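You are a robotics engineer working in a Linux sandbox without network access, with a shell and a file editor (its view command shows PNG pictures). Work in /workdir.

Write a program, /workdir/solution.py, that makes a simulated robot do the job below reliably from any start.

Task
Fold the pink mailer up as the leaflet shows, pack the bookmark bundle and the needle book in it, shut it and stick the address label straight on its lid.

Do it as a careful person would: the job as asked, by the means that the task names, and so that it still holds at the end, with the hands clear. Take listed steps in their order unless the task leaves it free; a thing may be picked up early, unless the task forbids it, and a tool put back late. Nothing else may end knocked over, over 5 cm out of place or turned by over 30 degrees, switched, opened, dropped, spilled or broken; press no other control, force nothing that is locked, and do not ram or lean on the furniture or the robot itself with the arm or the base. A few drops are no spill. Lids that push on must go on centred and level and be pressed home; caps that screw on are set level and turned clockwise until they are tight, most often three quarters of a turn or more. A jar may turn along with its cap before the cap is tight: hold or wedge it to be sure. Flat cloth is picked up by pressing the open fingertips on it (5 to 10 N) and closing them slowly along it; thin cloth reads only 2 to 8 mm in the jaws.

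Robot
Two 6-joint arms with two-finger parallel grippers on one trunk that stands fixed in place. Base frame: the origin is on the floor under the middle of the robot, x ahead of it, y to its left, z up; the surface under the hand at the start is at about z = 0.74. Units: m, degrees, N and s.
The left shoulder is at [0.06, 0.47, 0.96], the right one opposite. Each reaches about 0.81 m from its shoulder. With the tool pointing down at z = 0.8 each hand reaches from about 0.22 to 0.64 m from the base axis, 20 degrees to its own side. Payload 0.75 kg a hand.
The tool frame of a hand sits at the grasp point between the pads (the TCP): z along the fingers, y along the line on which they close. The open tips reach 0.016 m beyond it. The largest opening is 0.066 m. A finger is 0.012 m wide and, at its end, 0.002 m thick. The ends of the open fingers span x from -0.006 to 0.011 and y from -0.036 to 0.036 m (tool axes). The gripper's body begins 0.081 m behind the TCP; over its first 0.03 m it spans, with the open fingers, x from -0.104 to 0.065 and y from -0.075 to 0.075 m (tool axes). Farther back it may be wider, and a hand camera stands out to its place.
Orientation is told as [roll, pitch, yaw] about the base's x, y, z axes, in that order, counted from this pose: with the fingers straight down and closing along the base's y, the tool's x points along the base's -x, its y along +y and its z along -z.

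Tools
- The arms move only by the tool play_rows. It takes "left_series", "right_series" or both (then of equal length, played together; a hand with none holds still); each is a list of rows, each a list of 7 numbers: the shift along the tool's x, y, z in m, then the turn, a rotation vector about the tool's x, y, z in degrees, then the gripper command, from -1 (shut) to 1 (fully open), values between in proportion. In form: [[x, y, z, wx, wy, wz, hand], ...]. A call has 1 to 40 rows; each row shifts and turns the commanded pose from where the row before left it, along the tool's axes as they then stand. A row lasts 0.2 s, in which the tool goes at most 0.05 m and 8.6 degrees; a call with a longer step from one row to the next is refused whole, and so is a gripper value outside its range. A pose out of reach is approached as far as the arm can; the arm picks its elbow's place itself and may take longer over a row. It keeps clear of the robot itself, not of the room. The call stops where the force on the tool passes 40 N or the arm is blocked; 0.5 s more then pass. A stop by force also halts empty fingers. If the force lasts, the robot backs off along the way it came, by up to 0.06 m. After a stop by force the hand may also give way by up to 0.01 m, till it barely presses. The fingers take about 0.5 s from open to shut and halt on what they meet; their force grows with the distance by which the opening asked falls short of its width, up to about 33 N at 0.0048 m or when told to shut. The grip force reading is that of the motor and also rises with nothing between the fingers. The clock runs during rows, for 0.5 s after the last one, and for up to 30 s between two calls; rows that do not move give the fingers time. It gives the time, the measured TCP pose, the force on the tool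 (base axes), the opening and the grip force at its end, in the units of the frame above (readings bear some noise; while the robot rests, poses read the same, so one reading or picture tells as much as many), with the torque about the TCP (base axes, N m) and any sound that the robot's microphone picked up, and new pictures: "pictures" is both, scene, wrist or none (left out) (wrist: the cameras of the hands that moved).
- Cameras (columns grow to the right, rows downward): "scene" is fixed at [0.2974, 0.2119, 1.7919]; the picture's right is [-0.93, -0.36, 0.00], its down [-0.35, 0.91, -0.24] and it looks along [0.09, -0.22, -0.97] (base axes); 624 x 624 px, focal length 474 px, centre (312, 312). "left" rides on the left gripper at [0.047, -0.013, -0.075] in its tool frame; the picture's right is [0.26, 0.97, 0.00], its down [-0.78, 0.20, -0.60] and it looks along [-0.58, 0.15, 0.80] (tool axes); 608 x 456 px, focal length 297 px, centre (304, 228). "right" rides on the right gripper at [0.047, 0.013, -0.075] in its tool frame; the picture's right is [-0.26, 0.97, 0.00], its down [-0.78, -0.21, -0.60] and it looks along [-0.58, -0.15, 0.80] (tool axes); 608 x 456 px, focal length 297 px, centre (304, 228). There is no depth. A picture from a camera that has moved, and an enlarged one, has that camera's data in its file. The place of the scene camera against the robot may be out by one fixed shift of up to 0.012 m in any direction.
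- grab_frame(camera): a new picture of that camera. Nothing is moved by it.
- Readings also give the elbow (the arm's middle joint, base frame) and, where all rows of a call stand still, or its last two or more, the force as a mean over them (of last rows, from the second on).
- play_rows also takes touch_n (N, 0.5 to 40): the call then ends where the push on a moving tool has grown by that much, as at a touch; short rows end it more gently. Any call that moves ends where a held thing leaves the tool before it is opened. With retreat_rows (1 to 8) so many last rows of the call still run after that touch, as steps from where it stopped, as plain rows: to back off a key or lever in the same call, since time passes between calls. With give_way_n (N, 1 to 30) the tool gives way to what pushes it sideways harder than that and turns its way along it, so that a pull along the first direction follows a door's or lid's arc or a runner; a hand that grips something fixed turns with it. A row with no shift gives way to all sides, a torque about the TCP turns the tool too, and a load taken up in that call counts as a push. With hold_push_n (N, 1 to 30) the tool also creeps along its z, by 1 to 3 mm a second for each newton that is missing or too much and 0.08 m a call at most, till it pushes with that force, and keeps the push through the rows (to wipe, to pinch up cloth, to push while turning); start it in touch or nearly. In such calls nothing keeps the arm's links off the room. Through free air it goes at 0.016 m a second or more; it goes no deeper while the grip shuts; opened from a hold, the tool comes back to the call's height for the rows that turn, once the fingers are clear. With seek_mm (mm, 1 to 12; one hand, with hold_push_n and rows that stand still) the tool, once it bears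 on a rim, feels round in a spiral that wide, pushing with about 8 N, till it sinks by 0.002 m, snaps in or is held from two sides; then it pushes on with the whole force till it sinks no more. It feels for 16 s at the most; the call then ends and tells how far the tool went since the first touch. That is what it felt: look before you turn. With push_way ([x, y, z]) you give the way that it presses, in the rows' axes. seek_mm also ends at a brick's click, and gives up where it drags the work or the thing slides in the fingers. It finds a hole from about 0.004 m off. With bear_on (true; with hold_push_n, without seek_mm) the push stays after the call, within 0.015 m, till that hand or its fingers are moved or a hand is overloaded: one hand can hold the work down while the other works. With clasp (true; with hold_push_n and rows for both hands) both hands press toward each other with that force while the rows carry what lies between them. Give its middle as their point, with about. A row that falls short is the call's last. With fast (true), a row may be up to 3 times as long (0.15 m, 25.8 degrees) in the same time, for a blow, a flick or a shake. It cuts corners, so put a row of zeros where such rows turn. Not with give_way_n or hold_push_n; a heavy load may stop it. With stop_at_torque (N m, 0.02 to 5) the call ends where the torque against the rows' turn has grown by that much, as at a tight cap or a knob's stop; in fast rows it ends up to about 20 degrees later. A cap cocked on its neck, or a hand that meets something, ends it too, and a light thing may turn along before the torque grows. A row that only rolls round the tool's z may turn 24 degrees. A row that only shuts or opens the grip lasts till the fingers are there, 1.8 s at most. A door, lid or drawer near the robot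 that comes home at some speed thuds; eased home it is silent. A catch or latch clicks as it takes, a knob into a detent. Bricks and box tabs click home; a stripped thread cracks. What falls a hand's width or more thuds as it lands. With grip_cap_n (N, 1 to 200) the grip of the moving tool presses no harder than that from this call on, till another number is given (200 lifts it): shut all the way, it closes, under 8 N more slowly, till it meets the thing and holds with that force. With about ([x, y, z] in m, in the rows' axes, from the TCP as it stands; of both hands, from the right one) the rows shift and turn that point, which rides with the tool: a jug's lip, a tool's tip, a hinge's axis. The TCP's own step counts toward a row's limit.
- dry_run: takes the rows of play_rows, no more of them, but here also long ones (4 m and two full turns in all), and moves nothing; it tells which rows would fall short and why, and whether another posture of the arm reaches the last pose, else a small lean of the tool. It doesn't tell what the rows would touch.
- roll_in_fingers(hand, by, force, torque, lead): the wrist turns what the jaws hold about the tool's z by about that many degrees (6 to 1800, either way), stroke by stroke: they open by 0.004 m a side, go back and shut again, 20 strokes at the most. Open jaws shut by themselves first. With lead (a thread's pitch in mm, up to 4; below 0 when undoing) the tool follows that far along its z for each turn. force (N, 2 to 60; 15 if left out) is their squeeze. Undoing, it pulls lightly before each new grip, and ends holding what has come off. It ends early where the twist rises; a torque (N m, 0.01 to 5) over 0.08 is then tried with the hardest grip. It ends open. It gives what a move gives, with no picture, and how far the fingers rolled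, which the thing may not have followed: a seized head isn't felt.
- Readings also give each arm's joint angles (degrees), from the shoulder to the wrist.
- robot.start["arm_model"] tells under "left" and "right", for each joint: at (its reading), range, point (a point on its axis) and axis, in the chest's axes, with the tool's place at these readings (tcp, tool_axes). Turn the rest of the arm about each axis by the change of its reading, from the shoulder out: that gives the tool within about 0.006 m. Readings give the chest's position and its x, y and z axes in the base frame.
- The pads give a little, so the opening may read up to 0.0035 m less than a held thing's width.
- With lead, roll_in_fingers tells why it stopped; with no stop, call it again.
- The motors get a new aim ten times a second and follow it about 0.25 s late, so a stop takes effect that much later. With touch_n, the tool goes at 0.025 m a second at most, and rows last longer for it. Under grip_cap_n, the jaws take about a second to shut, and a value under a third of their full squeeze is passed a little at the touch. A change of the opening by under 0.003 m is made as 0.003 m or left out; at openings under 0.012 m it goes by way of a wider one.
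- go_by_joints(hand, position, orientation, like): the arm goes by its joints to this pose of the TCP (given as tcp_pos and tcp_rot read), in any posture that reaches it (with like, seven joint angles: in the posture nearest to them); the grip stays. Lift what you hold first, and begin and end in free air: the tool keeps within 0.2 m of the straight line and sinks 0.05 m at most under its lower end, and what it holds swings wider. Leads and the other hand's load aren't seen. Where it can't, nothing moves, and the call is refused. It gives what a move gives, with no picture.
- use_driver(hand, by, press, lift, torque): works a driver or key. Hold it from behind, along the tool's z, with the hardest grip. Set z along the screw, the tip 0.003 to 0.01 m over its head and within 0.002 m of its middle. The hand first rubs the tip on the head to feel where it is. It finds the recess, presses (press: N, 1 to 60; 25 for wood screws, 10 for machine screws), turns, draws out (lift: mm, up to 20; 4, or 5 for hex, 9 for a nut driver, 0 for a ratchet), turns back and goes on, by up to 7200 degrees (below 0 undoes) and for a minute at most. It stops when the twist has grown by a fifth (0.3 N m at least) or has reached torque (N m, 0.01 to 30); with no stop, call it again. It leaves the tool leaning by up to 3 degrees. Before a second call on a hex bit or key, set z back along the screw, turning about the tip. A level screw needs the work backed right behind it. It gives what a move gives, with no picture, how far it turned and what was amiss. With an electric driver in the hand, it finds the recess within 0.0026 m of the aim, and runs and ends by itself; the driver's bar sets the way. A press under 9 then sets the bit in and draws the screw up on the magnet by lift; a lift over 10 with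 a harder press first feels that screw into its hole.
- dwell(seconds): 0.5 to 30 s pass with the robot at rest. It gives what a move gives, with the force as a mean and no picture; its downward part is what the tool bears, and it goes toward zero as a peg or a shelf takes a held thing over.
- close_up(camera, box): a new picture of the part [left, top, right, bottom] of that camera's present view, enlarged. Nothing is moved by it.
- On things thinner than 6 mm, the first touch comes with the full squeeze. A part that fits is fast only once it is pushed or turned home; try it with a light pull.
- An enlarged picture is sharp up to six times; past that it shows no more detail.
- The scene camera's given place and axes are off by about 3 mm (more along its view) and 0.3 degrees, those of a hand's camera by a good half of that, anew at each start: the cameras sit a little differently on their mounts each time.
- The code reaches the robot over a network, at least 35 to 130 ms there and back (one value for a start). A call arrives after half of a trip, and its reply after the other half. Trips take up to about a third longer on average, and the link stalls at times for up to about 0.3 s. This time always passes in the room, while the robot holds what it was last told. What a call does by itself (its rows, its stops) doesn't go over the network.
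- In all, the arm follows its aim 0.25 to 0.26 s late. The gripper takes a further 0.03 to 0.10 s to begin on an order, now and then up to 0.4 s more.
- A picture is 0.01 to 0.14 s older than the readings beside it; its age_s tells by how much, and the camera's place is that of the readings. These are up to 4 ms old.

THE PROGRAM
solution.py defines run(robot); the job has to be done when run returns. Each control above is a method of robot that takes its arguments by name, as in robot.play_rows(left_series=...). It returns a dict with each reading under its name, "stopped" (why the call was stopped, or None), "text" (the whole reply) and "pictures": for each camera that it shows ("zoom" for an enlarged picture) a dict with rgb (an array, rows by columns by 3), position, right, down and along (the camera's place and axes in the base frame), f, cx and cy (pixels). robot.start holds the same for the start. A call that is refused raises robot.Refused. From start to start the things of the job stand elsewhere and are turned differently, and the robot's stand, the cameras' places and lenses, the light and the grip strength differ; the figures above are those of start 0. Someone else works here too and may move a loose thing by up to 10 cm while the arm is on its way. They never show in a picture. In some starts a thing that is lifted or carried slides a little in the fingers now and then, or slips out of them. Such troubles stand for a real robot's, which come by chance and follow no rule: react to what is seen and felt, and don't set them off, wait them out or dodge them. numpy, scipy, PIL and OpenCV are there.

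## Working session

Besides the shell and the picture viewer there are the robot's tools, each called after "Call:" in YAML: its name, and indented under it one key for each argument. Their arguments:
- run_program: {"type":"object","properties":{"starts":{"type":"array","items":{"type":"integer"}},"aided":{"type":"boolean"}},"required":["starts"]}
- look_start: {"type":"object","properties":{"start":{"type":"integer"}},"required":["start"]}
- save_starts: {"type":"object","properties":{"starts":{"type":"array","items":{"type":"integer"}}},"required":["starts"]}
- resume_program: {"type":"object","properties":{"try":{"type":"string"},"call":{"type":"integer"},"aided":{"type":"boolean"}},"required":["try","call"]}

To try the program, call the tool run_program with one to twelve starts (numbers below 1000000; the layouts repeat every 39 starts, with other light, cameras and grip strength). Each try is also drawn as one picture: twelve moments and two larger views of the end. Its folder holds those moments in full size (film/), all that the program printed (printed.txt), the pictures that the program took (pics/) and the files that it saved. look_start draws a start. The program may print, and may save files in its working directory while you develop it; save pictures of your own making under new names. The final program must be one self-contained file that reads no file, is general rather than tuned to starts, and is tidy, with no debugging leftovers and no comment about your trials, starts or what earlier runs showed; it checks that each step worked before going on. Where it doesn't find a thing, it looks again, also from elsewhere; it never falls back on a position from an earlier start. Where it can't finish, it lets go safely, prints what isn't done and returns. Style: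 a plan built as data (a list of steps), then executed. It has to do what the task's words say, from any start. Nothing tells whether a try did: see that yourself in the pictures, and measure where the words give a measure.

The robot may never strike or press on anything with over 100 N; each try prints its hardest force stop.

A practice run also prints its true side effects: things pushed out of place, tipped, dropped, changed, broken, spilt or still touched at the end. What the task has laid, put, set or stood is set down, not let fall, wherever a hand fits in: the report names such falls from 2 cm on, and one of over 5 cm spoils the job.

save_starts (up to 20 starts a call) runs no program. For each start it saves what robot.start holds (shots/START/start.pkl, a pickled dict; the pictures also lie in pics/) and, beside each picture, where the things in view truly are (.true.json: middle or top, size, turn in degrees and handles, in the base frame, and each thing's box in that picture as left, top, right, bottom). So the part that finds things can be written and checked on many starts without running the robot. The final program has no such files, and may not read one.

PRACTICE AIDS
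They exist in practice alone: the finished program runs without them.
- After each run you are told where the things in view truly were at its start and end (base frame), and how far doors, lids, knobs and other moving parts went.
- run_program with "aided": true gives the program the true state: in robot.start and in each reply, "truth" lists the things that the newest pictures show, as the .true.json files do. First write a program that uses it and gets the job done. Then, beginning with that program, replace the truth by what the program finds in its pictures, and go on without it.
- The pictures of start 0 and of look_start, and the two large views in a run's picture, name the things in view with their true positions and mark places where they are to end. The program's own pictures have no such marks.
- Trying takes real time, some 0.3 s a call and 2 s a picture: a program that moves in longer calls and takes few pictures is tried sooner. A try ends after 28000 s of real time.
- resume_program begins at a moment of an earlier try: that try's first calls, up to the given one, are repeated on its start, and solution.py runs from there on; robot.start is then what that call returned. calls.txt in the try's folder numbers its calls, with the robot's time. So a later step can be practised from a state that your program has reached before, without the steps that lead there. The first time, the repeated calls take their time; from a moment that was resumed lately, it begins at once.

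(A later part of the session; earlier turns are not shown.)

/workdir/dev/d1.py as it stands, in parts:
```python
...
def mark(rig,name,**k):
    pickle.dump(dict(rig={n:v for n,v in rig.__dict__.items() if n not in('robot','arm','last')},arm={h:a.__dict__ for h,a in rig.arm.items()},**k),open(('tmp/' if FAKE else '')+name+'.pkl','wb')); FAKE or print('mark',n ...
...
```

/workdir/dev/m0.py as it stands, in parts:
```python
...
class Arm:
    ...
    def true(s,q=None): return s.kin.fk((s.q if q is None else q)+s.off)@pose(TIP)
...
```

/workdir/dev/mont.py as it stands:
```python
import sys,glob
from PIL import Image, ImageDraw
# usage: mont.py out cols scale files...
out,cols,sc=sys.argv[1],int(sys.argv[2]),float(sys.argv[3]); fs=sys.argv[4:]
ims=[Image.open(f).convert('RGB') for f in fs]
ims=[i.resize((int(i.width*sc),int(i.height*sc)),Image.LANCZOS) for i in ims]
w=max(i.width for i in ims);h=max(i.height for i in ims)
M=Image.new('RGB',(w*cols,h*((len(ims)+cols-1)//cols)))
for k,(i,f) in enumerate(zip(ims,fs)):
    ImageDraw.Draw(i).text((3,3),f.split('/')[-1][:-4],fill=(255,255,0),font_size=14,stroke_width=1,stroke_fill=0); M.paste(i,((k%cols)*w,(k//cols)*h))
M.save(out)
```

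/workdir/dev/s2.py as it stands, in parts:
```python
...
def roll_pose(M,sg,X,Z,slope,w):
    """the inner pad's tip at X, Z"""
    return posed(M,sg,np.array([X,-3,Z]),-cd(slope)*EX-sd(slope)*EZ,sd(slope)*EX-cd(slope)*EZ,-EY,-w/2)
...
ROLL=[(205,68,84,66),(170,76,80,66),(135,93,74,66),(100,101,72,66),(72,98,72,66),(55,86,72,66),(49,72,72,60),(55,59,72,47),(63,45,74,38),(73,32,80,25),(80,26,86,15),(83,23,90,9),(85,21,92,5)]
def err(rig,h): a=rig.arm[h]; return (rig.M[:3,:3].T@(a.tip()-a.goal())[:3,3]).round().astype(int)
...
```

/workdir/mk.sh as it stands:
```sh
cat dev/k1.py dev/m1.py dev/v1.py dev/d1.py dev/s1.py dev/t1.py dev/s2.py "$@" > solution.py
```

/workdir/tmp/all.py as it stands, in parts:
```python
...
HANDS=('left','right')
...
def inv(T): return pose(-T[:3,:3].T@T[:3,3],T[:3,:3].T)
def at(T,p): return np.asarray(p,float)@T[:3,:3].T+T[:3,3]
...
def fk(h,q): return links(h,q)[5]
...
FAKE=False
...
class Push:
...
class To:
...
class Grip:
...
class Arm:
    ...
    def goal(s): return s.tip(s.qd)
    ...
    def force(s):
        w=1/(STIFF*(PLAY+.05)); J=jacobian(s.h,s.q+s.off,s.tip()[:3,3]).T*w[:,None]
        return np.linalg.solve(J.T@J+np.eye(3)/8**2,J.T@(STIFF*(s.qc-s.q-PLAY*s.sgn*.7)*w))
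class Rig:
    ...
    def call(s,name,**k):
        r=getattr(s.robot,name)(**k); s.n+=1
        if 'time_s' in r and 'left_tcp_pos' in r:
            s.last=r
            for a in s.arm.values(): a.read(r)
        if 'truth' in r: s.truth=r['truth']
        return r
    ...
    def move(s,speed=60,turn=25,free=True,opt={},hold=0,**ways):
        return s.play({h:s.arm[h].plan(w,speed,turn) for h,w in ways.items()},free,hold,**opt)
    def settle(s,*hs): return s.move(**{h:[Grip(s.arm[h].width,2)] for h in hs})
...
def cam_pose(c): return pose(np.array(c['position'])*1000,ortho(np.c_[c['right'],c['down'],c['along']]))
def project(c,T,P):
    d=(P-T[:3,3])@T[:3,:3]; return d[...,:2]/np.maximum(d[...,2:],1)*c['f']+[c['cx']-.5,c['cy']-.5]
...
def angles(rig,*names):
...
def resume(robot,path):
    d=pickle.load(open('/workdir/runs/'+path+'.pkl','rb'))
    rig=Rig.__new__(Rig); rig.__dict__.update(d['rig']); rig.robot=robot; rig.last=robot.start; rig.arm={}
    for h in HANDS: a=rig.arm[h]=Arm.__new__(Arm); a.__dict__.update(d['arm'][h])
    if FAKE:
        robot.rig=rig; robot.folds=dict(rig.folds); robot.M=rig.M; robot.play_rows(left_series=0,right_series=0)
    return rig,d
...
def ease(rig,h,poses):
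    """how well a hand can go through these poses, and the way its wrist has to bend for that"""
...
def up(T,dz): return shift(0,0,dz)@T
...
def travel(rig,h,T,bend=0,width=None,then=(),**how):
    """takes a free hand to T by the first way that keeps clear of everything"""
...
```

View /workdir/runs/047_start24/s243_side.png

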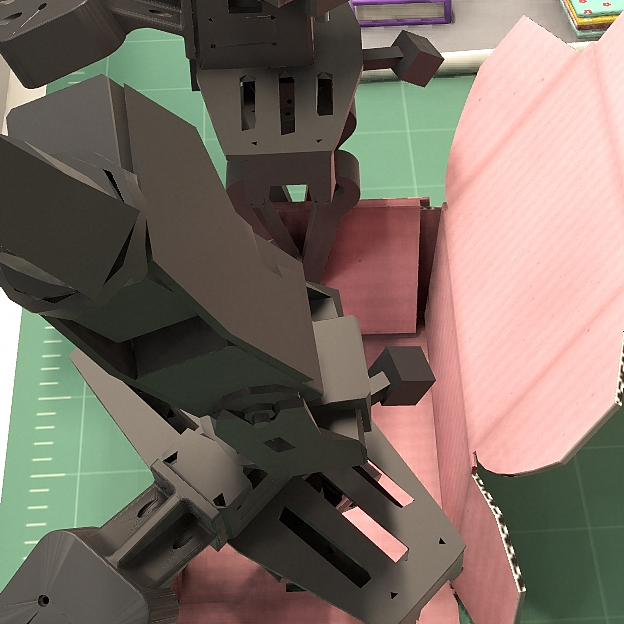

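```bash
cd /workdir; cat > dev/e25.py <<'E'
def run(robot):
    rig,_=resume(robot,'047_start24/rolled'); h='left'; sg=-1; n='L '; a=rig.arm[h]; A=lambda:angles(rig,n+'outer',n+'top',n+'inner',n+'front ear',n+'back ear')
    P=lambda k:roll_pose(rig.M,sg,*k)
    for k in [(84,26,90,5),(84,29,90,5),(84,32,90,5),(84,34,90,5),(84,30,90,5),(84,27,90,5),(84,24,90,5)]:
        r=rig.move(**{h:[To(P(k),None,k[3])]},speed=20,turn=20,free=False); print(k,A(),err(rig,h),round(a.opening,1),*[l for l in r['text'].split('\n') if 'sound' in l or 'click' in l])
    print(r['text'][:900])
    rig.move(left=[Grip(40),up(rig.arm[h].goal(),70)],free=False); print(angles(rig))
E
sh mk.sh dev/e25.py
```

```text
(no output)
```

Call:
resume_program:
  try: "047_start24"
  call: 243
  aided: true

```text
start 24: the program ran to its end; ended at 396 s after 18 calls; force stops 0; side effects: order box is still touched; picture: runs/048_start24/film.png
truly, at the start (base frame, m): pink mailer middle [0.38, 0.101, 0.741], turned -79.0 degrees; bookmark bundle middle [0.538, 0.422, 0.753], turned -84.0 degrees; pink mailer inside top [0.384, 0.102, 0.743], turned -79.0 degrees; needle book middle [0.433, 0.414, 0.753], turned -90.0 degrees; address label middle [0.429, -0.276, 0.815], turned -107.0 degrees; pink mailer right front ear middle [0.322, -0.022, 0.741], turned to -0.0 degrees (shut 90.0, open 0.0); pink mailer right outer wall middle [0.402, -0.017, 0.741], turned to -0.0 degrees (shut 90.0, open 0.0); pink mailer front wall middle [0.301, 0.086, 0.741], turned to 0.0 degrees (shut 90.0, open 0.0); pink mailer right wall top middle [0.409, -0.05, 0.741], turned to -0.0 degrees (shut 90.0, open 0.0); pink mailer right inner wall middle [0.414, -0.081, 0.741], turned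 to -0.0 degrees (shut 90.0, open 0.0); white order tray middle [0.483, 0.418, 0.746], turned -86.0 degrees; pink mailer left lid wing middle [0.519, 0.23, 0.741], turned to 0.0 degrees (shut 90.0, open 0.0); pink mailer left back ear middle [0.437, 0.224, 0.741], turned to 0.0 degrees (shut 90.0, open 0.0); pink mailer left inner wall middle [0.345, 0.283, 0.741], turned to -0.0 degrees (shut 90.0, open 0.0); pink mailer right back ear middle [0.479, 0.008, 0.741], turned to 0.0 degrees (shut 90.0, open 0.0); pink mailer left wall top middle [0.351, 0.252, 0.741], turned to -0.0 degrees (shut 90.0, open 0.0)
truly, at the end (base frame, m): pink mailer middle [0.374, 0.037, 0.741], turned -91.0 degrees; bookmark bundle middle [0.538, 0.422, 0.753], turned -84.0 degrees; pink mailer inside top [0.378, 0.037, 0.743], turned -91.0 degrees; needle book middle [0.433, 0.414, 0.753], turned -90.0 degrees; address label middle [0.429, -0.276, 0.815], turned -107.0 degrees; pink mailer left inner wall middle [0.376, 0.136, 0.804], turned to 63.9 degrees (shut 90.0, open 0.0); pink mailer right outer wall middle [0.371, -0.084, 0.742], turned to 0.9 degrees (shut 90.0, open 0.0); pink mailer left wall top middle [0.376, 0.164, 0.791], turned to 45.7 degrees (shut 90.0, open 0.0); pink mailer right front ear middle [0.309, -0.07, 0.769], turned to -25.9 degrees (shut 90.0, open 0.0); pink mailer left front ear middle [0.345, 0.125, 0.771], turned to 89.3 degrees (shut 90.0, open 0.0); pink mailer front wall middle [0.321, 0.038, 0.771], turned to 87.5 degrees (shut 90.0, open 0.0); pink mailer left back ear middle [0.409, 0.125, 0.772], turned to 86.8 degrees (shut 90.0, open 0.0); pink mailer left outer wall middle [0.376, 0.146, 0.765], turned to 51.6 degrees (shut 90.0, open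 0.0); pink mailer right back ear middle [0.435, -0.073, 0.768], turned to -20.5 degrees (shut 90.0, open 0.0); pink mailer right wall top middle [0.371, -0.117, 0.743], turned to 0.9 degrees (shut 90.0, open 0.0); pink mailer back wall middle [0.429, 0.036, 0.771], turned to 82.3 degrees (shut 90.0, open 0.0)
truly, parts that move: pink mailer right front ear turns from 90 (shut) to 0 (open) degrees: -0 at the start, -26 to -0 on the way, -25.9 at the end; pink mailer right outer wall turns from 90 (shut) to 0 (open) degrees: -0 at the start, -0 to 1.1 on the way, 0.9 at the end; pink mailer front wall turns from 90 (shut) to 0 (open) degrees: 0 at the start, 0 to 87.6 on the way, 87.5 at the end; pink mailer right wall top turns from 90 (shut) to 0 (open) degrees: -0 at the start, -0 to 1 on the way, 0.9 at the end; pink mailer right inner wall turns from 90 (shut) to 0 (open) degrees: -0 at the start, -0 to -0 on the way, -0 at the end; pink mailer left lid wing turns from 90 (shut) to 0 (open) degrees: 0 at the start, 0 to 11.6 on the way, 11.5 at the end; pink mailer left back ear turns from 90 (shut) to 0 (open) degrees: 0 at the start, 0 to 99 on the way, 86.8 at the end; pink mailer left inner wall turns from 90 (shut) to 0 (open) degrees: -0 at the start, -0 to 110.5 on the way, 63.9 at the end
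(84, 26, 90, 5) LFE=92 LBE=92 LO=90 LT=69 LI=105 @[374  37 741]-91 [0 2 3] 12.3
(84, 29, 90, 5) LFE=90 LBE=90 LO=90 LT=70 LI=110 @[374  37 741]-91 [-2  1 -1] 8.4
(84, 32, 90, 5) LFE=90 LBE=90 LO=90 LT=70 LI=110 @[374  37 743]-91 [-1  1 -1] 8.4
(84, 34, 90, 5) LFE=90 LBE=90 LO=90 LT=70 LI=110 @[374  37 742]-91 [-2  1 -4] 8.4
(84, 30, 90, 5) LFE=90 LBE=90 LO=90 LT=70 LI=110 @[374  37 741]-91 [-2  1 -2] 8.4
(84, 27, 90, 5) LFE=90 LBE=90 LO=90 LT=70 LI=110 @[374  37 741]-91 [-2  1  1] 8.4
(84, 24, 90, 5) LFE=90 LBE=90 LO=90 LT=70 LI=110 @[374  37 741]-91 [-2  1  4] 8.4
time_s: 393.6
left_tcp_pos: [0.3726, 0.1283, 0.785]
left_tcp_rot: [1.3, -2.5, -179.3]
left_contact_force: [-5.3, 6.7, 14.9]
left_ft_torque: [0.29, 0.29, 0.01]
left_opening: 0.0084
left_gripper_force: 15.4
left_joint angles: [46.4, 36.5, 0.0, 90.6, 3.4, 53.6, -135.0]
left_elbow: [0.216, 0.3059, 1.166]
right_tcp_pos: [0.3589, -0.0297, 0.7541]
right_tcp_rot: [-22.1, 21.6, -138.0]
right_contact_force: [1.7, -0.5, 16.8]
right_ft_torque: [0.11, 0.06, 0.02]
right_opening: 0.0
right_gripper_force: 14.9
right_joint angles: [48.6, 42.0, 0.0, 94.5, 46.6, 27.5, 143.2]
right_elbow: [0.222, -0.2862, 1.1429]
left joints allow a turn about the tool's z of: [40.0, -310.0]
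chest position: [-0.0005, 0.0002, 0.9601]
chest axes: [[1.0, 0.0, 0.0004], [0.0, 1.0, -0.0001], [-0.0004, 0.0001, 1.0]]
front=88 back=82 RFE=-26 RBE=-20 LFE=89 LBE=87 LO=52 LT=46 LI=64 @[374  37 741]-91
```

```bash
cd /workdir; cat >> dev/d1.py <<'E'
def heard(r): return [l[:120] for l in r['text'].split('\n') if l and not re.match(r'(time_s|left|right|chest)',l)]
E
cat > dev/e25.py <<'E'
def run(robot):
    rig,_=resume(robot,'047_start24/hooked'); h='left'; sg=-1; n='L '; a=rig.arm[h]; A=lambda:(angles(rig,n+'outer',n+'top',n+'inner',n+'front ear',n+'back ear') and '',[round(rig.true[n+x],1) for x in('outer','top','inner')])
    P=lambda k:roll_pose(rig.M,sg,*k); _,bend=ease(rig,h,[P(k) for k in ROLL]); rig.tag='roll'; travel(rig,h,P(ROLL[0]),bend,66); rig.settle(h)
    rig.move(**{h:[To(P(k),None,k[3]) for k in ROLL[1:8]]},speed=50,free=False); mark(rig,'over')
    for k in [(63,48,74,38),(73,37,80,25),(79,33,86,17)]:
        r=rig.move(**{h:[To(P(k),None,k[3])]},speed=30,turn=20,free=False); print(k,A(),err(rig,h),round(a.opening,1),heard(r))
    mark(rig,'near')
    for cap in(10,14,18,10,6,3):
        r=rig.move(**{h:[To(P((85,32,90,10)),None,0),Grip(0,6)]},speed=10,turn=20,free=False,opt=dict(grip_cap_n=cap)); print(cap,A(),err(rig,h),round(a.opening,1),heard(r))
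    r=rig.move(left=[Grip(40),up(rig.arm[h].goal(),70)],free=False); print(angles(rig),heard(r))
E
sh mk.sh dev/e25.py
```

```text
(no output)
```

Call:
resume_program:
  try: "047_start24"
  call: 208
  aided: true

```text
start 24: the program ran to its end; ended at 394 s after 25 calls; force stops 0; side effects: order box is still touched; picture: runs/049_start24/film.png
truly, at the start (base frame, m): pink mailer middle [0.38, 0.101, 0.741], turned -79.0 degrees; bookmark bundle middle [0.538, 0.422, 0.753], turned -84.0 degrees; pink mailer inside top [0.384, 0.102, 0.743], turned -79.0 degrees; needle book middle [0.433, 0.414, 0.753], turned -90.0 degrees; address label middle [0.429, -0.276, 0.815], turned -107.0 degrees; pink mailer right front ear middle [0.322, -0.022, 0.741], turned to -0.0 degrees (shut 90.0, open 0.0); pink mailer right outer wall middle [0.402, -0.017, 0.741], turned to -0.0 degrees (shut 90.0, open 0.0); pink mailer front wall middle [0.301, 0.086, 0.741], turned to 0.0 degrees (shut 90.0, open 0.0); pink mailer right wall top middle [0.409, -0.05, 0.741], turned to -0.0 degrees (shut 90.0, open 0.0); pink mailer right inner wall middle [0.414, -0.081, 0.741], turned to -0.0 degrees (shut 90.0, open 0.0); white order tray middle [0.483, 0.418, 0.746], turned -86.0 degrees; pink mailer left lid wing middle [0.519, 0.23, 0.741], turned to 0.0 degrees (shut 90.0, open 0.0); pink mailer left back ear middle [0.437, 0.224, 0.741], turned to 0.0 degrees (shut 90.0, open 0.0); pink mailer left inner wall middle [0.345, 0.283, 0.741], turned to -0.0 degrees (shut 90.0, open 0.0); pink mailer right back ear middle [0.479, 0.008, 0.741], turned to 0.0 degrees (shut 90.0, open 0.0); pink mailer left wall top middle [0.351, 0.252, 0.741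], turned to -0.0 degrees (shut 90.0, open 0.0)
truly, at the end (base frame, m): pink mailer middle [0.374, 0.037, 0.741], turned -91.0 degrees; bookmark bundle middle [0.538, 0.422, 0.753], turned -84.0 degrees; pink mailer inside top [0.378, 0.037, 0.743], turned -91.0 degrees; needle book middle [0.433, 0.414, 0.753], turned -90.0 degrees; address label middle [0.429, -0.276, 0.815], turned -107.0 degrees; pink mailer left inner wall middle [0.375, 0.14, 0.808], turned to 51.3 degrees (shut 90.0, open 0.0); pink mailer right outer wall middle [0.371, -0.083, 0.742], turned to 0.1 degrees (shut 90.0, open 0.0); pink mailer right front ear middle [0.309, -0.069, 0.769], turned to -25.9 degrees (shut 90.0, open 0.0); pink mailer left wall top middle [0.376, 0.165, 0.79], turned to 47.6 degrees (shut 90.0, open 0.0); pink mailer front wall middle [0.321, 0.038, 0.771], turned to 87.6 degrees (shut 90.0, open 0.0); pink mailer right back ear middle [0.435, -0.072, 0.768], turned to -20.5 degrees (shut 90.0, open 0.0); pink mailer left front ear middle [0.345, 0.125, 0.77], turned to 89.4 degrees (shut 90.0, open 0.0); pink mailer left back ear middle [0.408, 0.125, 0.772], turned to 86.8 degrees (shut 90.0, open 0.0); pink mailer right wall top middle [0.371, -0.116, 0.742], turned to 0.9 degrees (shut 90.0, open 0.0); pink mailer left outer wall middle [0.376, 0.147, 0.764], turned to 50.3 degrees (shut 90.0, open 0.0); pink mailer left lid wing middle [0.461, 0.136, 0.843], turned to 11.5 degrees (shut 90.0, open 0.0)
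truly, parts that move: pink mailer right front ear turns from 90 (shut) to 0 (open) degrees: -0 at the start, -26 to -0 on the way, -25.9 at the end; pink mailer right outer wall turns from 90 (shut) to 0 (open) degrees: -0 at the start, -0 to 0.2 on the way, 0.1 at the end; pink mailer front wall turns from 90 (shut) to 0 (open) degrees: 0 at the start, 0 to 87.6 on the way, 87.6 at the end; pink mailer right wall top turns from 90 (shut) to 0 (open) degrees: -0 at the start, -0 to 1 on the way, 0.9 at the end; pink mailer right inner wall turns from 90 (shut) to 0 (open) degrees: -0 at the start, -0 to -0 on the way, -0 at the end; pink mailer left lid wing turns from 90 (shut) to 0 (open) degrees: 0 at the start, 0 to 11.6 on the way, 11.5 at the end; pink mailer left back ear turns from 90 (shut) to 0 (open) degrees: 0 at the start, 0 to 97.5 on the way, 86.8 at the end; pink mailer left inner wall turns from 90 (shut) to 0 (open) degrees: -0 at the start, -0 to 88.2 on the way, 51.3 at the end
mark over 211
(63, 48, 74, 38) ('', [86.9, 67.2, 52.1]) [2 2 3] 38.1 []
(73, 37, 80, 25) ('', [88.4, 84.4, 64.9]) [3 2 2] 24.5 []
(79, 33, 86, 17) ('', [88.9, 84.7, 81.0]) [2 2 1] 16.4 []
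mark near 217
10 ('', [88.9, 84.3, 81.8]) [4 2 2] 15.7 []
14 ('', [88.9, 83.8, 82.5]) [4 2 2] 15.7 []
18 ('', [88.9, 81.7, 85.8]) [4 2 2] 14.7 []
10 ('', [88.9, 80.4, 87.7]) [3 1 2] 14.7 []
6 ('', [88.9, 80.2, 88.1]) [3 1 2] 15.0 []
3 ('', [88.9, 80.0, 88.2]) [3 1 2] 15.4 []
front=88 RFE=-26 RBE=-20 LFE=89 LBE=87 LO=50 LT=48 LI=51 LW=12 @[374  37 741]-91 []
```

```bash
cd /workdir; cat > dev/e25.py <<'E'
def run(robot):
    rig,_=resume(robot,'049_start24/near'); h='left'; sg=-1; n='L '; a=rig.arm[h]; A=lambda:(angles(rig,n+'outer',n+'top',n+'inner',n+'front ear',n+'back ear') and '',[round(rig.true[n+x],1) for x in('outer','top','inner')])
    P=lambda k:roll_pose(rig.M,sg,*k)
    for cap,z in((20,36),(20,38),(33,38),(20,36),(14,35),(10,34),(6,34),(3,34),(20,31)):
        r=rig.move(**{h:[To(P((84,z,90,10)),None,0),Grip(0,5)]},speed=10,turn=20,free=False,opt=dict(grip_cap_n=cap)); print(cap,z,A(),err(rig,h),round(a.opening,1),heard(r))
    r=rig.move(left=[Grip(40),up(rig.arm[h].goal(),70)],free=False); print(angles(rig),heard(r))
E
sh mk.sh dev/e25.py
```

```text
(no output)
```

Call:
resume_program:
  try: "049_start24"
  call: 217
  aided: true

```text
start 24: the program ran to its end; ended at 398 s after 22 calls; force stops 0; side effects: order box is still touched; picture: runs/050_start24/film.png
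truly, at the start (base frame, m): pink mailer middle [0.38, 0.101, 0.741], turned -79.0 degrees; bookmark bundle middle [0.538, 0.422, 0.753], turned -84.0 degrees; pink mailer inside top [0.384, 0.102, 0.743], turned -79.0 degrees; needle book middle [0.433, 0.414, 0.753], turned -90.0 degrees; address label middle [0.429, -0.276, 0.815], turned -107.0 degrees; pink mailer right front ear middle [0.322, -0.022, 0.741], turned to -0.0 degrees (shut 90.0, open 0.0); pink mailer right outer wall middle [0.402, -0.017, 0.741], turned to -0.0 degrees (shut 90.0, open 0.0); pink mailer front wall middle [0.301, 0.086, 0.741], turned to 0.0 degrees (shut 90.0, open 0.0); pink mailer right wall top middle [0.409, -0.05, 0.741], turned to -0.0 degrees (shut 90.0, open 0.0); pink mailer right inner wall middle [0.414, -0.081, 0.741], turned to -0.0 degrees (shut 90.0, open 0.0); white order tray middle [0.483, 0.418, 0.746], turned -86.0 degrees; pink mailer left lid wing middle [0.519, 0.23, 0.741], turned to 0.0 degrees (shut 90.0, open 0.0); pink mailer left back ear middle [0.437, 0.224, 0.741], turned to 0.0 degrees (shut 90.0, open 0.0); pink mailer left inner wall middle [0.345, 0.283, 0.741], turned to -0.0 degrees (shut 90.0, open 0.0); pink mailer right back ear middle [0.479, 0.008, 0.741], turned to 0.0 degrees (shut 90.0, open 0.0); pink mailer left wall top middle [0.351, 0.252, 0.741], turned to -0.0 degrees (shut 90.0, open 0.0)
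truly, at the end (base frame, m): pink mailer middle [0.374, 0.037, 0.741], turned -91.0 degrees; bookmark bundle middle [0.538, 0.422, 0.753], turned -84.0 degrees; pink mailer inside top [0.378, 0.037, 0.743], turned -91.0 degrees; needle book middle [0.433, 0.414, 0.753], turned -90.0 degrees; address label middle [0.429, -0.276, 0.815], turned -107.0 degrees; pink mailer left inner wall middle [0.375, 0.137, 0.804], turned to 65.9 degrees (shut 90.0, open 0.0); pink mailer right outer wall middle [0.372, -0.083, 0.742], turned to 0.1 degrees (shut 90.0, open 0.0); pink mailer right front ear middle [0.309, -0.07, 0.769], turned to -25.9 degrees (shut 90.0, open 0.0); pink mailer left wall top middle [0.376, 0.164, 0.791], turned to 44.1 degrees (shut 90.0, open 0.0); pink mailer front wall middle [0.321, 0.038, 0.771], turned to 87.6 degrees (shut 90.0, open 0.0); pink mailer right back ear middle [0.435, -0.072, 0.768], turned to -20.5 degrees (shut 90.0, open 0.0); pink mailer left front ear middle [0.345, 0.125, 0.77], turned to 89.4 degrees (shut 90.0, open 0.0); pink mailer left back ear middle [0.408, 0.125, 0.772], turned to 86.3 degrees (shut 90.0, open 0.0); pink mailer right wall top middle [0.371, -0.116, 0.742], turned to 0.9 degrees (shut 90.0, open 0.0); pink mailer left outer wall middle [0.375, 0.146, 0.765], turned to 51.7 degrees (shut 90.0, open 0.0); pink mailer left lid wing middle [0.462, 0.136, 0.843], turned to 11.5 degrees (shut 90.0, open 0.0)
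truly, parts that move: pink mailer right front ear turns from 90 (shut) to 0 (open) degrees: -0 at the start, -25.9 to -0 on the way, -25.9 at the end; pink mailer right outer wall turns from 90 (shut) to 0 (open) degrees: -0 at the start, -0 to 0.2 on the way, 0.1 at the end; pink mailer front wall turns from 90 (shut) to 0 (open) degrees: 0 at the start, 0 to 87.6 on the way, 87.6 at the end; pink mailer right wall top turns from 90 (shut) to 0 (open) degrees: -0 at the start, -0 to 0.9 on the way, 0.9 at the end; pink mailer right inner wall turns from 90 (shut) to 0 (open) degrees: -0 at the start, -0 to -0 on the way, -0 at the end; pink mailer left lid wing turns from 90 (shut) to 0 (open) degrees: 0 at the start, 0 to 11.5 on the way, 11.5 at the end; pink mailer left back ear turns from 90 (shut) to 0 (open) degrees: 0 at the start, 0 to 97.4 on the way, 86.3 at the end; pink mailer left inner wall turns from 90 (shut) to 0 (open) degrees: -0 at the start, -0 to 111 on the way, 65.9 at the end
20 36 ('', [90.1, 69.1, 110.9]) [1 2 0] 8.4 []
20 38 ('', [90.0, 69.2, 110.8]) [ 0  2 -2] 8.4 []
33 38 ('', [90.0, 69.1, 110.9]) [ 0  1 -2] 8.4 []
20 36 ('', [90.0, 69.1, 110.9]) [0 1 0] 8.4 []
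14 35 ('', [90.0, 69.1, 111.0]) [0 1 1] 8.4 []
10 34 ('', [90.2, 69.1, 110.9]) [0 1 2] 8.4 []
6 34 ('', [90.2, 69.2, 110.9]) [0 1 2] 8.4 []
3 34 ('', [90.2, 69.2, 110.8]) [0 2 2] 8.4 []
20 31 ('', [90.3, 69.2, 110.8]) [1 1 5] 8.4 []
front=88 RFE=-26 RBE=-20 LFE=89 LBE=86 LO=52 LT=44 LI=66 LW=12 @[374  37 741]-91 []
```

```bash
cd /workdir; cat >> dev/d1.py <<'E'
def peek(rig,cam,p,w,name):
    if FAKE: return
    c=rig.call('grab_frame',camera=cam)['pictures'][cam]; T=cam_pose(c)
    if cam!='scene': a=rig.arm[cam]; T=fk(cam,a.q+a.off)@inv(fk(cam,a.q))@T@a.mount
    u=project(c,T,p); k=w*c['f']/at(inv(T),p)[2]; H,W=c['rgb'].shape[:2]
    box=[int(np.clip(v,0,m)) for v,m in zip((u[0]-k,u[1]-k,u[0]+k,u[1]+k),(W,H,W,H))]
    if box[2]-box[0]<10 or box[3]-box[1]<10: return cv2.imwrite(f's{rig.n:03d}_{name}.png',c['rgb'][...,::-1])
    r=rig.call('close_up',camera=cam,box=box); cv2.imwrite(f's{rig.n:03d}_{name}.png',r['pictures']['zoom']['rgb'][...,::-1])
E
cat > dev/e25.py <<'E'
def run(robot):
    rig,_=resume(robot,'049_start24/near'); h='left'; sg=-1; n='L '; a=rig.arm[h]; A=lambda:(angles(rig,n+'outer',n+'top',n+'inner',n+'front ear',n+'back ear') and '',[round(rig.true[n+x],1) for x in('outer','top','inner')])
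    P=lambda k:roll_pose(rig.M,sg,*k)
    for cam in HANDS: peek(rig,cam,at(rig.M,(-84,0,4)),25,cam)
    r=rig.move(**{h:[To(P((84,36,90,10)),None,0),Grip(0,5)]},speed=10,turn=20,free=False,opt=dict(grip_cap_n=14)); print(A(),err(rig,h),round(a.opening,1),heard(r)); mark(rig,'squeezed')
    for cam in HANDS: peek(rig,cam,at(rig.M,(-84,0,4)),25,cam)
    for z in(30,27,24,21):
        r=rig.move(**{h:[P((84,z,90,10)),Grip(0,2)]},speed=10,turn=20,free=False); print(z,A(),err(rig,h),round(a.opening,1),heard(r))
    r=rig.move(**{h:[Grip(12.5,5)]},free=False); print(A(),err(rig,h),round(a.opening,1),heard(r))
    for cam in HANDS: peek(rig,cam,at(rig.M,(-84,0,4)),25,cam)
    r=rig.move(left=[Grip(40),up(rig.arm[h].goal(),70)],free=False); print(angles(rig),heard(r))
E
sh mk.sh dev/e25.py
```

```text
(no output)
```

Call:
resume_program:
  try: "049_start24"
  call: 217
  aided: true

```text
start 24: the program ran to its end; ended at 394 s after 40 calls; force stops 0; side effects: order box is still touched; picture: runs/051_start24/film.png
truly, at the start (base frame, m): pink mailer middle [0.38, 0.101, 0.741], turned -79.0 degrees; bookmark bundle middle [0.538, 0.422, 0.753], turned -84.0 degrees; pink mailer inside top [0.384, 0.102, 0.743], turned -79.0 degrees; needle book middle [0.433, 0.414, 0.753], turned -90.0 degrees; address label middle [0.429, -0.276, 0.815], turned -107.0 degrees; pink mailer right front ear middle [0.322, -0.022, 0.741], turned to -0.0 degrees (shut 90.0, open 0.0); pink mailer right outer wall middle [0.402, -0.017, 0.741], turned to -0.0 degrees (shut 90.0, open 0.0); pink mailer front wall middle [0.301, 0.086, 0.741], turned to 0.0 degrees (shut 90.0, open 0.0); pink mailer right wall top middle [0.409, -0.05, 0.741], turned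 to -0.0 degrees (shut 90.0, open 0.0); pink mailer right inner wall middle [0.414, -0.081, 0.741], turned to -0.0 degrees (shut 90.0, open 0.0); white order tray middle [0.483, 0.418, 0.746], turned -86.0 degrees; pink mailer left lid wing middle [0.519, 0.23, 0.741], turned to 0.0 degrees (shut 90.0, open 0.0); pink mailer left back ear middle [0.437, 0.224, 0.741], turned to 0.0 degrees (shut 90.0, open 0.0); pink mailer left inner wall middle [0.345, 0.283, 0.741], turned to -0.0 degrees (shut 90.0, open 0.0); pink mailer right back ear middle [0.479, 0.008, 0.741], turned to 0.0 degrees (shut 90.0, open 0.0); pink mailer left wall top middle [0.351, 0.252, 0.741], turned to -0.0 degrees (shut 90.0, open 0.0)
truly, at the end (base frame, m): pink mailer middle [0.374, 0.037, 0.741], turned -91.0 degrees; bookmark bundle middle [0.538, 0.422, 0.753], turned -84.0 degrees; pink mailer inside top [0.378, 0.037, 0.743], turned -91.0 degrees; needle book middle [0.433, 0.414, 0.753], turned -90.0 degrees; address label middle [0.429, -0.276, 0.815], turned -107.0 degrees; pink mailer left inner wall middle [0.375, 0.138, 0.807], turned to 57.8 degrees (shut 90.0, open 0.0); pink mailer right outer wall middle [0.372, -0.083, 0.742], turned to 0.1 degrees (shut 90.0, open 0.0); pink mailer left wall top middle [0.376, 0.164, 0.791], turned to 44.7 degrees (shut 90.0, open 0.0); pink mailer right front ear middle [0.309, -0.07, 0.769], turned to -25.9 degrees (shut 90.0, open 0.0); pink mailer left front ear middle [0.345, 0.125, 0.77], turned to 89.4 degrees (shut 90.0, open 0.0); pink mailer front wall middle [0.321, 0.038, 0.771], turned to 87.6 degrees (shut 90.0, open 0.0); pink mailer left back ear middle [0.408, 0.125, 0.772], turned to 86.6 degrees (shut 90.0, open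 0.0); pink mailer left outer wall middle [0.376, 0.146, 0.765], turned to 51.6 degrees (shut 90.0, open 0.0); pink mailer right back ear middle [0.435, -0.073, 0.768], turned to -20.5 degrees (shut 90.0, open 0.0); pink mailer right wall top middle [0.371, -0.116, 0.742], turned to 0.9 degrees (shut 90.0, open 0.0); pink mailer left lid wing middle [0.462, 0.136, 0.843], turned to 11.5 degrees (shut 90.0, open 0.0)
truly, parts that move: pink mailer right front ear turns from 90 (shut) to 0 (open) degrees: -0 at the start, -25.9 to -0 on the way, -25.9 at the end; pink mailer right outer wall turns from 90 (shut) to 0 (open) degrees: -0 at the start, -0 to 0.1 on the way, 0.1 at the end; pink mailer front wall turns from 90 (shut) to 0 (open) degrees: 0 at the start, 0 to 87.6 on the way, 87.6 at the end; pink mailer right wall top turns from 90 (shut) to 0 (open) degrees: -0 at the start, -0 to 0.9 on the way, 0.9 at the end; pink mailer right inner wall turns from 90 (shut) to 0 (open) degrees: -0 at the start, -0 to -0 on the way, -0 at the end; pink mailer left lid wing turns from 90 (shut) to 0 (open) degrees: 0 at the start, 0 to 11.5 on the way, 11.5 at the end; pink mailer left back ear turns from 90 (shut) to 0 (open) degrees: 0 at the start, 0 to 91 on the way, 86.6 at the end; pink mailer left inner wall turns from 90 (shut) to 0 (open) degrees: -0 at the start, -0 to 99.3 on the way, 57.8 at the end
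('', [89.0, 78.2, 91.1]) [ 2  1 -1] 14.0 []
mark squeezed 225
30 ('', [90.4, 74.0, 95.9]) [3 1 5] 13.6 []
27 ('', [90.4, 73.8, 96.2]) [3 2 7] 13.6 []
24 ('', [90.4, 73.6, 96.6]) [3 2 9] 13.6 []
21 ('', [90.4, 73.3, 97.0]) [ 3  3 10] 14.0 []
('', [89.3, 73.2, 99.2]) [2 3 4] 14.0 []
front=88 RFE=-26 RBE=-20 LFE=89 LBE=87 LO=52 LT=45 LI=58 LW=12 @[374  37 741]-91 []
```

```bash
cd /workdir; python3 dev/mont.py tmp/m.png 3 0.7 $(ls runs/051_start24/s*_left.png) $(ls runs/051_start24/s*_right.png)
```

```text
(no output)
```

View /workdir/tmp/m.png

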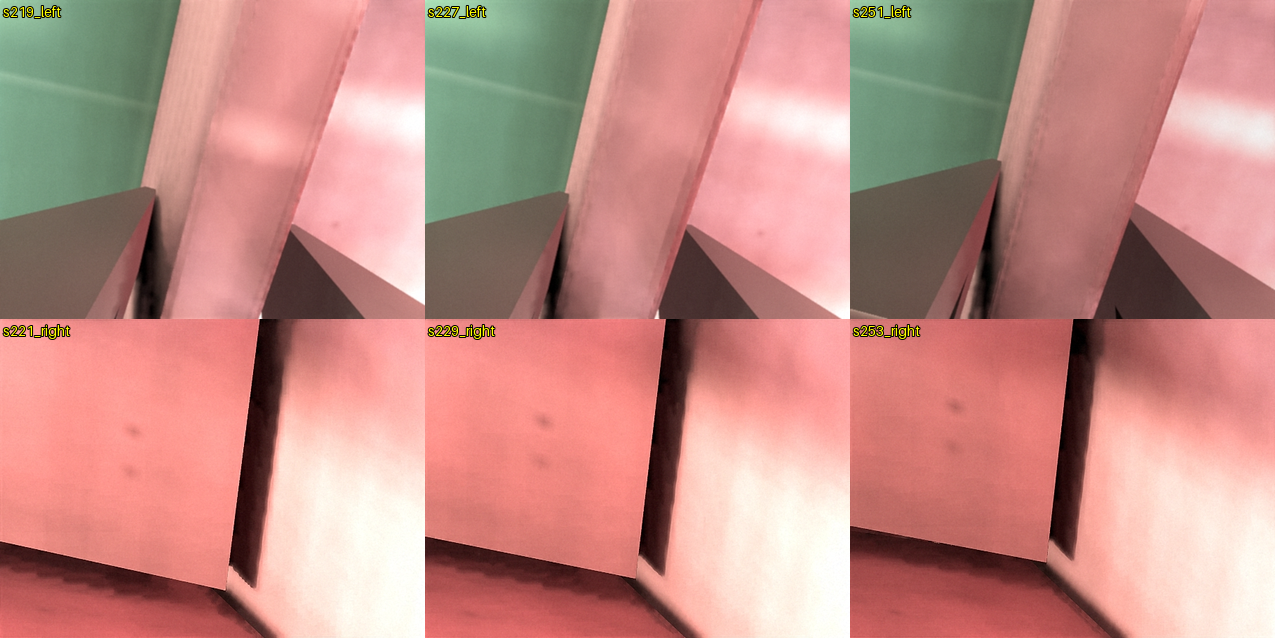

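```bash
cd /workdir; cat > dev/e25.py <<'E'
def run(robot):
    rig,_=resume(robot,'049_start24/near'); h='left'; sg=-1; n='L '; a=rig.arm[h]; A=lambda:(angles(rig,n+'outer',n+'top',n+'inner',n+'front ear',n+'back ear') and '',[round(rig.true[n+x],1) for x in('outer','top','inner')])
    P=lambda k:roll_pose(rig.M,sg,*k)
    r=rig.move(**{h:[To(P((84,36,90,10)),None,0),Grip(0,5)]},speed=10,turn=20,free=False,opt=dict(grip_cap_n=20)); print(A(),err(rig,h),round(a.opening,1),heard(r)); mark(rig,'squeezed')
    r=rig.move(**{h:[Grip(12.1,5)]},free=False); print('ease',A(),err(rig,h),round(a.opening,1),heard(r))
    r=rig.move(**{h:[P((84,39,90,10)),Grip(0,6)]},free=False); print('again',A(),err(rig,h),round(a.opening,1),heard(r))
    for z in(30,27,24,21):
        r=rig.move(**{h:[P((84,z,90,10)),Grip(0,2)]},speed=10,turn=20,free=False); print(z,A(),err(rig,h),round(a.opening,1),heard(r),a.force().round())
    r=rig.move(**{h:[Grip(12.1,5)]},free=False); print(A(),err(rig,h),round(a.opening,1),heard(r))
    r=rig.move(left=[Grip(40),up(rig.arm[h].goal(),70)],free=False); print(angles(rig),heard(r))
E
sh mk.sh dev/e25.py
```

```text
(no output)
```

Call:
resume_program:
  try: "049_start24"
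  call: 217
  aided: true

```text
start 24: the program ran to its end; ended at 395 s after 22 calls; force stops 0; side effects: order box is still touched; picture: runs/052_start24/film.png
truly, at the start (base frame, m): pink mailer middle [0.38, 0.101, 0.741], turned -79.0 degrees; bookmark bundle middle [0.538, 0.422, 0.753], turned -84.0 degrees; pink mailer inside top [0.384, 0.102, 0.743], turned -79.0 degrees; needle book middle [0.433, 0.414, 0.753], turned -90.0 degrees; address label middle [0.429, -0.276, 0.815], turned -107.0 degrees; pink mailer right front ear middle [0.322, -0.022, 0.741], turned to -0.0 degrees (shut 90.0, open 0.0); pink mailer right outer wall middle [0.402, -0.017, 0.741], turned to -0.0 degrees (shut 90.0, open 0.0); pink mailer front wall middle [0.301, 0.086, 0.741], turned to 0.0 degrees (shut 90.0, open 0.0); pink mailer right wall top middle [0.409, -0.05, 0.741], turned to -0.0 degrees (shut 90.0, open 0.0); pink mailer right inner wall middle [0.414, -0.081, 0.741], turned to -0.0 degrees (shut 90.0, open 0.0); white order tray middle [0.483, 0.418, 0.746], turned -86.0 degrees; pink mailer left lid wing middle [0.519, 0.23, 0.741], turned to 0.0 degrees (shut 90.0, open 0.0); pink mailer left back ear middle [0.437, 0.224, 0.741], turned to 0.0 degrees (shut 90.0, open 0.0); pink mailer left inner wall middle [0.345, 0.283, 0.741], turned to -0.0 degrees (shut 90.0, open 0.0); pink mailer right back ear middle [0.479, 0.008, 0.741], turned to 0.0 degrees (shut 90.0, open 0.0); pink mailer left wall top middle [0.351, 0.252, 0.741], turned to -0.0 degrees (shut 90.0, open 0.0)
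truly, at the end (base frame, m): pink mailer middle [0.374, 0.037, 0.741], turned -91.0 degrees; bookmark bundle middle [0.538, 0.422, 0.753], turned -84.0 degrees; pink mailer inside top [0.378, 0.037, 0.743], turned -91.0 degrees; needle book middle [0.433, 0.414, 0.753], turned -90.0 degrees; address label middle [0.429, -0.276, 0.815], turned -107.0 degrees; pink mailer left wall top middle [0.375, 0.125, 0.801], turned to 75.1 degrees (shut 90.0, open 0.0); pink mailer right outer wall middle [0.371, -0.084, 0.742], turned to 0.1 degrees (shut 90.0, open 0.0); pink mailer left inner wall middle [0.375, 0.121, 0.774], turned to 104.0 degrees (shut 90.0, open 0.0); pink mailer right front ear middle [0.309, -0.07, 0.769], turned to -25.9 degrees (shut 90.0, open 0.0); pink mailer left outer wall middle [0.375, 0.128, 0.771], turned to 89.7 degrees (shut 90.0, open 0.0); pink mailer left front ear middle [0.345, 0.125, 0.771], turned to 89.4 degrees (shut 90.0, open 0.0); pink mailer left back ear middle [0.408, 0.124, 0.772], turned to 89.5 degrees (shut 90.0, open 0.0); pink mailer front wall middle [0.321, 0.038, 0.771], turned to 87.6 degrees (shut 90.0, open 0.0); pink mailer right back ear middle [0.435, -0.073, 0.768], turned to -20.5 degrees (shut 90.0, open 0.0); pink mailer right wall top middle [0.371, -0.116, 0.742], turned to 0.9 degrees (shut 90.0, open 0.0); pink mailer left lid wing middle [0.462, 0.136, 0.843], turned to 11.5 degrees (shut 90.0, open 0.0)
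truly, parts that move: pink mailer right front ear turns from 90 (shut) to 0 (open) degrees: -0 at the start, -25.9 to -0 on the way, -25.9 at the end; pink mailer right outer wall turns from 90 (shut) to 0 (open) degrees: -0 at the start, -0 to 0.1 on the way, 0.1 at the end; pink mailer front wall turns from 90 (shut) to 0 (open) degrees: 0 at the start, 0 to 87.6 on the way, 87.6 at the end; pink mailer right wall top turns from 90 (shut) to 0 (open) degrees: -0 at the start, -0 to 0.9 on the way, 0.9 at the end; pink mailer right inner wall turns from 90 (shut) to 0 (open) degrees: -0 at the start, -0 to -0 on the way, -0 at the end; pink mailer left lid wing turns from 90 (shut) to 0 (open) degrees: 0 at the start, 0 to 11.5 on the way, 11.5 at the end; pink mailer left back ear turns from 90 (shut) to 0 (open) degrees: 0 at the start, 0 to 90 on the way, 89.5 at the end; pink mailer left inner wall turns from 90 (shut) to 0 (open) degrees: -0 at the start, -0 to 110.9 on the way, 104 at the end
('', [90.2, 69.1, 110.9]) [1 2 0] 8.4 []
mark squeezed 221
ease ('', [89.6, 69.6, 106.4]) [ 1  1 -1] 10.9 []
again ('', [90.0, 69.6, 110.5]) [ 0  1 -4] 8.4 []
30 ('', [90.2, 69.5, 110.5]) [0 1 5] 8.4 [] [ 3. -4. -9.]
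27 ('', [90.4, 70.1, 109.9]) [1 1 8] 8.4 [] [  4.  -5. -11.]
24 ('', [90.4, 75.4, 104.8]) [ 1  2 10] 8.8 [] [  4.  -5. -11.]
21 ('', [90.4, 76.4, 103.9]) [ 1  2 10] 8.8 [] [  4.  -5. -11.]
('', [89.7, 75.4, 104.3]) [-1 -1 -2] 11.9 []
front=88 RFE=-26 RBE=-20 LFE=89 LBE=90 LO=90 LT=75 LI=104 LW=12 @[374  37 741]-91 []
```

```bash
cd /workdir; cat > dev/e25.py <<'E'
def run(robot):
    rig,_=resume(robot,'052_start24/squeezed'); h='left'; sg=-1; n='L '; a=rig.arm[h]; A=lambda:(angles(rig,n+'outer',n+'top',n+'inner',n+'front ear',n+'back ear') and '',[round(rig.true[n+x],1) for x in('outer','top','inner')])
    P=lambda k:roll_pose(rig.M,sg,*k)
    for z in(27,23,19,15,11):
        r=rig.move(**{h:[P((84,z,90,10)),Grip(0,1)]},speed=15,turn=20,free=False); print(z,A(),err(rig,h),round(a.opening,1),heard(r),rig.last['left_contact_force'])
    r=rig.move(**{h:[Grip(24,3)]},free=False); print(A(),err(rig,h),round(a.opening,1),heard(r))
    r=rig.move(**{h:[P((84,75,90,10)),To(P((85.5,70,90,0)),None,0),Grip(0,3)]},opt=dict(grip_cap_n=200)); mark(rig,'caught'); rig.settle(h); print(A(),err(rig,h))
    rig.move(**{h:[P((85.5,62,90,0))]},speed=15,free=False)
    for F in(6,12,18,25):
        r=rig.move(**{h:[Push(0,0,-F)]},free=False); print(F,A(),err(rig,h),heard(r),rig.last['left_contact_force'])
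    r=rig.move(left=[Push(0,0,0),up(rig.arm[h].goal(),50)],free=False); print(A(),heard(r))
E
sh mk.sh dev/e25.py
```

```text
(no output)
```

Call:
resume_program:
  try: "052_start24"
  call: 221
  aided: true

```text
start 24: the program ran to its end; ended at 401 s after 28 calls; force stops 0; side effects: order box is still touched; picture: runs/053_start24/film.png
truly, at the start (base frame, m): pink mailer middle [0.38, 0.101, 0.741], turned -79.0 degrees; bookmark bundle middle [0.538, 0.422, 0.753], turned -84.0 degrees; pink mailer inside top [0.384, 0.102, 0.743], turned -79.0 degrees; needle book middle [0.433, 0.414, 0.753], turned -90.0 degrees; address label middle [0.429, -0.276, 0.815], turned -107.0 degrees; pink mailer right front ear middle [0.322, -0.022, 0.741], turned to -0.0 degrees (shut 90.0, open 0.0); pink mailer right outer wall middle [0.402, -0.017, 0.741], turned to -0.0 degrees (shut 90.0, open 0.0); pink mailer front wall middle [0.301, 0.086, 0.741], turned to 0.0 degrees (shut 90.0, open 0.0); pink mailer right wall top middle [0.409, -0.05, 0.741], turned to -0.0 degrees (shut 90.0, open 0.0); pink mailer right inner wall middle [0.414, -0.081, 0.741], turned to -0.0 degrees (shut 90.0, open 0.0); white order tray middle [0.483, 0.418, 0.746], turned -86.0 degrees; pink mailer left lid wing middle [0.519, 0.23, 0.741], turned to 0.0 degrees (shut 90.0, open 0.0); pink mailer left back ear middle [0.437, 0.224, 0.741], turned to 0.0 degrees (shut 90.0, open 0.0); pink mailer left inner wall middle [0.345, 0.283, 0.741], turned to -0.0 degrees (shut 90.0, open 0.0); pink mailer right back ear middle [0.479, 0.008, 0.741], turned to 0.0 degrees (shut 90.0, open 0.0); pink mailer left wall top middle [0.351, 0.252, 0.741],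 turned to -0.0 degrees (shut 90.0, open 0.0)
truly, at the end (base frame, m): pink mailer middle [0.374, 0.037, 0.741], turned -91.0 degrees; bookmark bundle middle [0.538, 0.422, 0.753], turned -84.0 degrees; pink mailer inside top [0.378, 0.037, 0.743], turned -91.0 degrees; needle book middle [0.433, 0.414, 0.753], turned -90.0 degrees; address label middle [0.429, -0.276, 0.815], turned -107.0 degrees; pink mailer right outer wall middle [0.371, -0.084, 0.742], turned to 0.1 degrees (shut 90.0, open 0.0); pink mailer left wall top middle [0.376, 0.125, 0.801], turned to 84.2 degrees (shut 90.0, open 0.0); pink mailer right front ear middle [0.31, -0.07, 0.769], turned to -25.9 degrees (shut 90.0, open 0.0); pink mailer front wall middle [0.322, 0.038, 0.771], turned to 88.5 degrees (shut 90.0, open 0.0); pink mailer right back ear middle [0.432, -0.073, 0.769], turned to -20.5 degrees (shut 90.0, open 0.0); pink mailer left lid wing middle [0.451, 0.136, 0.846], turned to 11.5 degrees (shut 90.0, open 0.0); pink mailer right wall top middle [0.371, -0.116, 0.742], turned to 0.9 degrees (shut 90.0, open 0.0); pink mailer back wall middle [0.426, 0.036, 0.771], turned to 88.4 degrees (shut 90.0, open 0.0); pink mailer left inner wall middle [0.376, 0.121, 0.773], turned to 95.1 degrees (shut 90.0, open 0.0); pink mailer left outer wall middle [0.376, 0.128, 0.771], turned to 89.5 degrees (shut 90.0, open 0.0); pink mailer left front ear middle [0.346, 0.125, 0.77], turned to 89.4 degrees (shut 90.0, open 0.0)
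truly, parts that move: pink mailer right front ear turns from 90 (shut) to 0 (open) degrees: -0 at the start, -25.9 to -0 on the way, -25.9 at the end; pink mailer right outer wall turns from 90 (shut) to 0 (open) degrees: -0 at the start, -0 to 0.1 on the way, 0.1 at the end; pink mailer front wall turns from 90 (shut) to 0 (open) degrees: 0 at the start, 0 to 88.5 on the way, 88.5 at the end; pink mailer right wall top turns from 90 (shut) to 0 (open) degrees: -0 at the start, -0 to 0.9 on the way, 0.9 at the end; pink mailer right inner wall turns from 90 (shut) to 0 (open) degrees: -0 at the start, -0 to -0 on the way, -0 at the end; pink mailer left lid wing turns from 90 (shut) to 0 (open) degrees: 0 at the start, 0 to 11.5 on the way, 11.5 at the end; pink mailer left back ear turns from 90 (shut) to 0 (open) degrees: 0 at the start, 0 to 90 on the way, 89.4 at the end; pink mailer left inner wall turns from 90 (shut) to 0 (open) degrees: -0 at the start, -0 to 110.9 on the way, 95.1 at the end
27 ('', [90.4, 73.8, 106.4]) [1 2 8] 8.8 [] [-6.6, 6.5, 19.2]
23 ('', [90.4, 77.2, 103.1]) [ 1  3 10] 8.8 [] [-7.2, 8.6, 21.6]
19 ('', [90.4, 78.1, 102.2]) [ 1  4 11] 8.8 [] [-1.8, 3.1, 22.0]
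15 ('', [90.4, 79.1, 101.3]) [ 1  4 11] 8.8 [] [-7.1, 6.7, 21.8]
11 ('', [90.4, 80.0, 100.3]) [ 1  5 12] 8.8 ['heard: click'] [-1.6, 3.6, 22.6]
('', [89.6, 79.1, 100.1]) [-2  0 -2] 23.8 []
mark caught 234
('', [89.6, 79.1, 100.1]) [-2 -2 -5]
6 ('', [89.6, 79.1, 100.1]) [0 0 1] [] [-4.1, 4.1, 6.5]
12 ('', [89.6, 79.1, 100.1]) [0 0 1] [] [2.1, -2.5, 8.1]
18 ('', [89.6, 79.7, 99.5]) [0 0 1] [] [-0.9, 0.7, 11.4]
25 ('', [89.5, 83.1, 96.1]) [0 0 1] [] [0.4, 0.0, 14.2]
('', [89.5, 84.2, 95.1]) []
```

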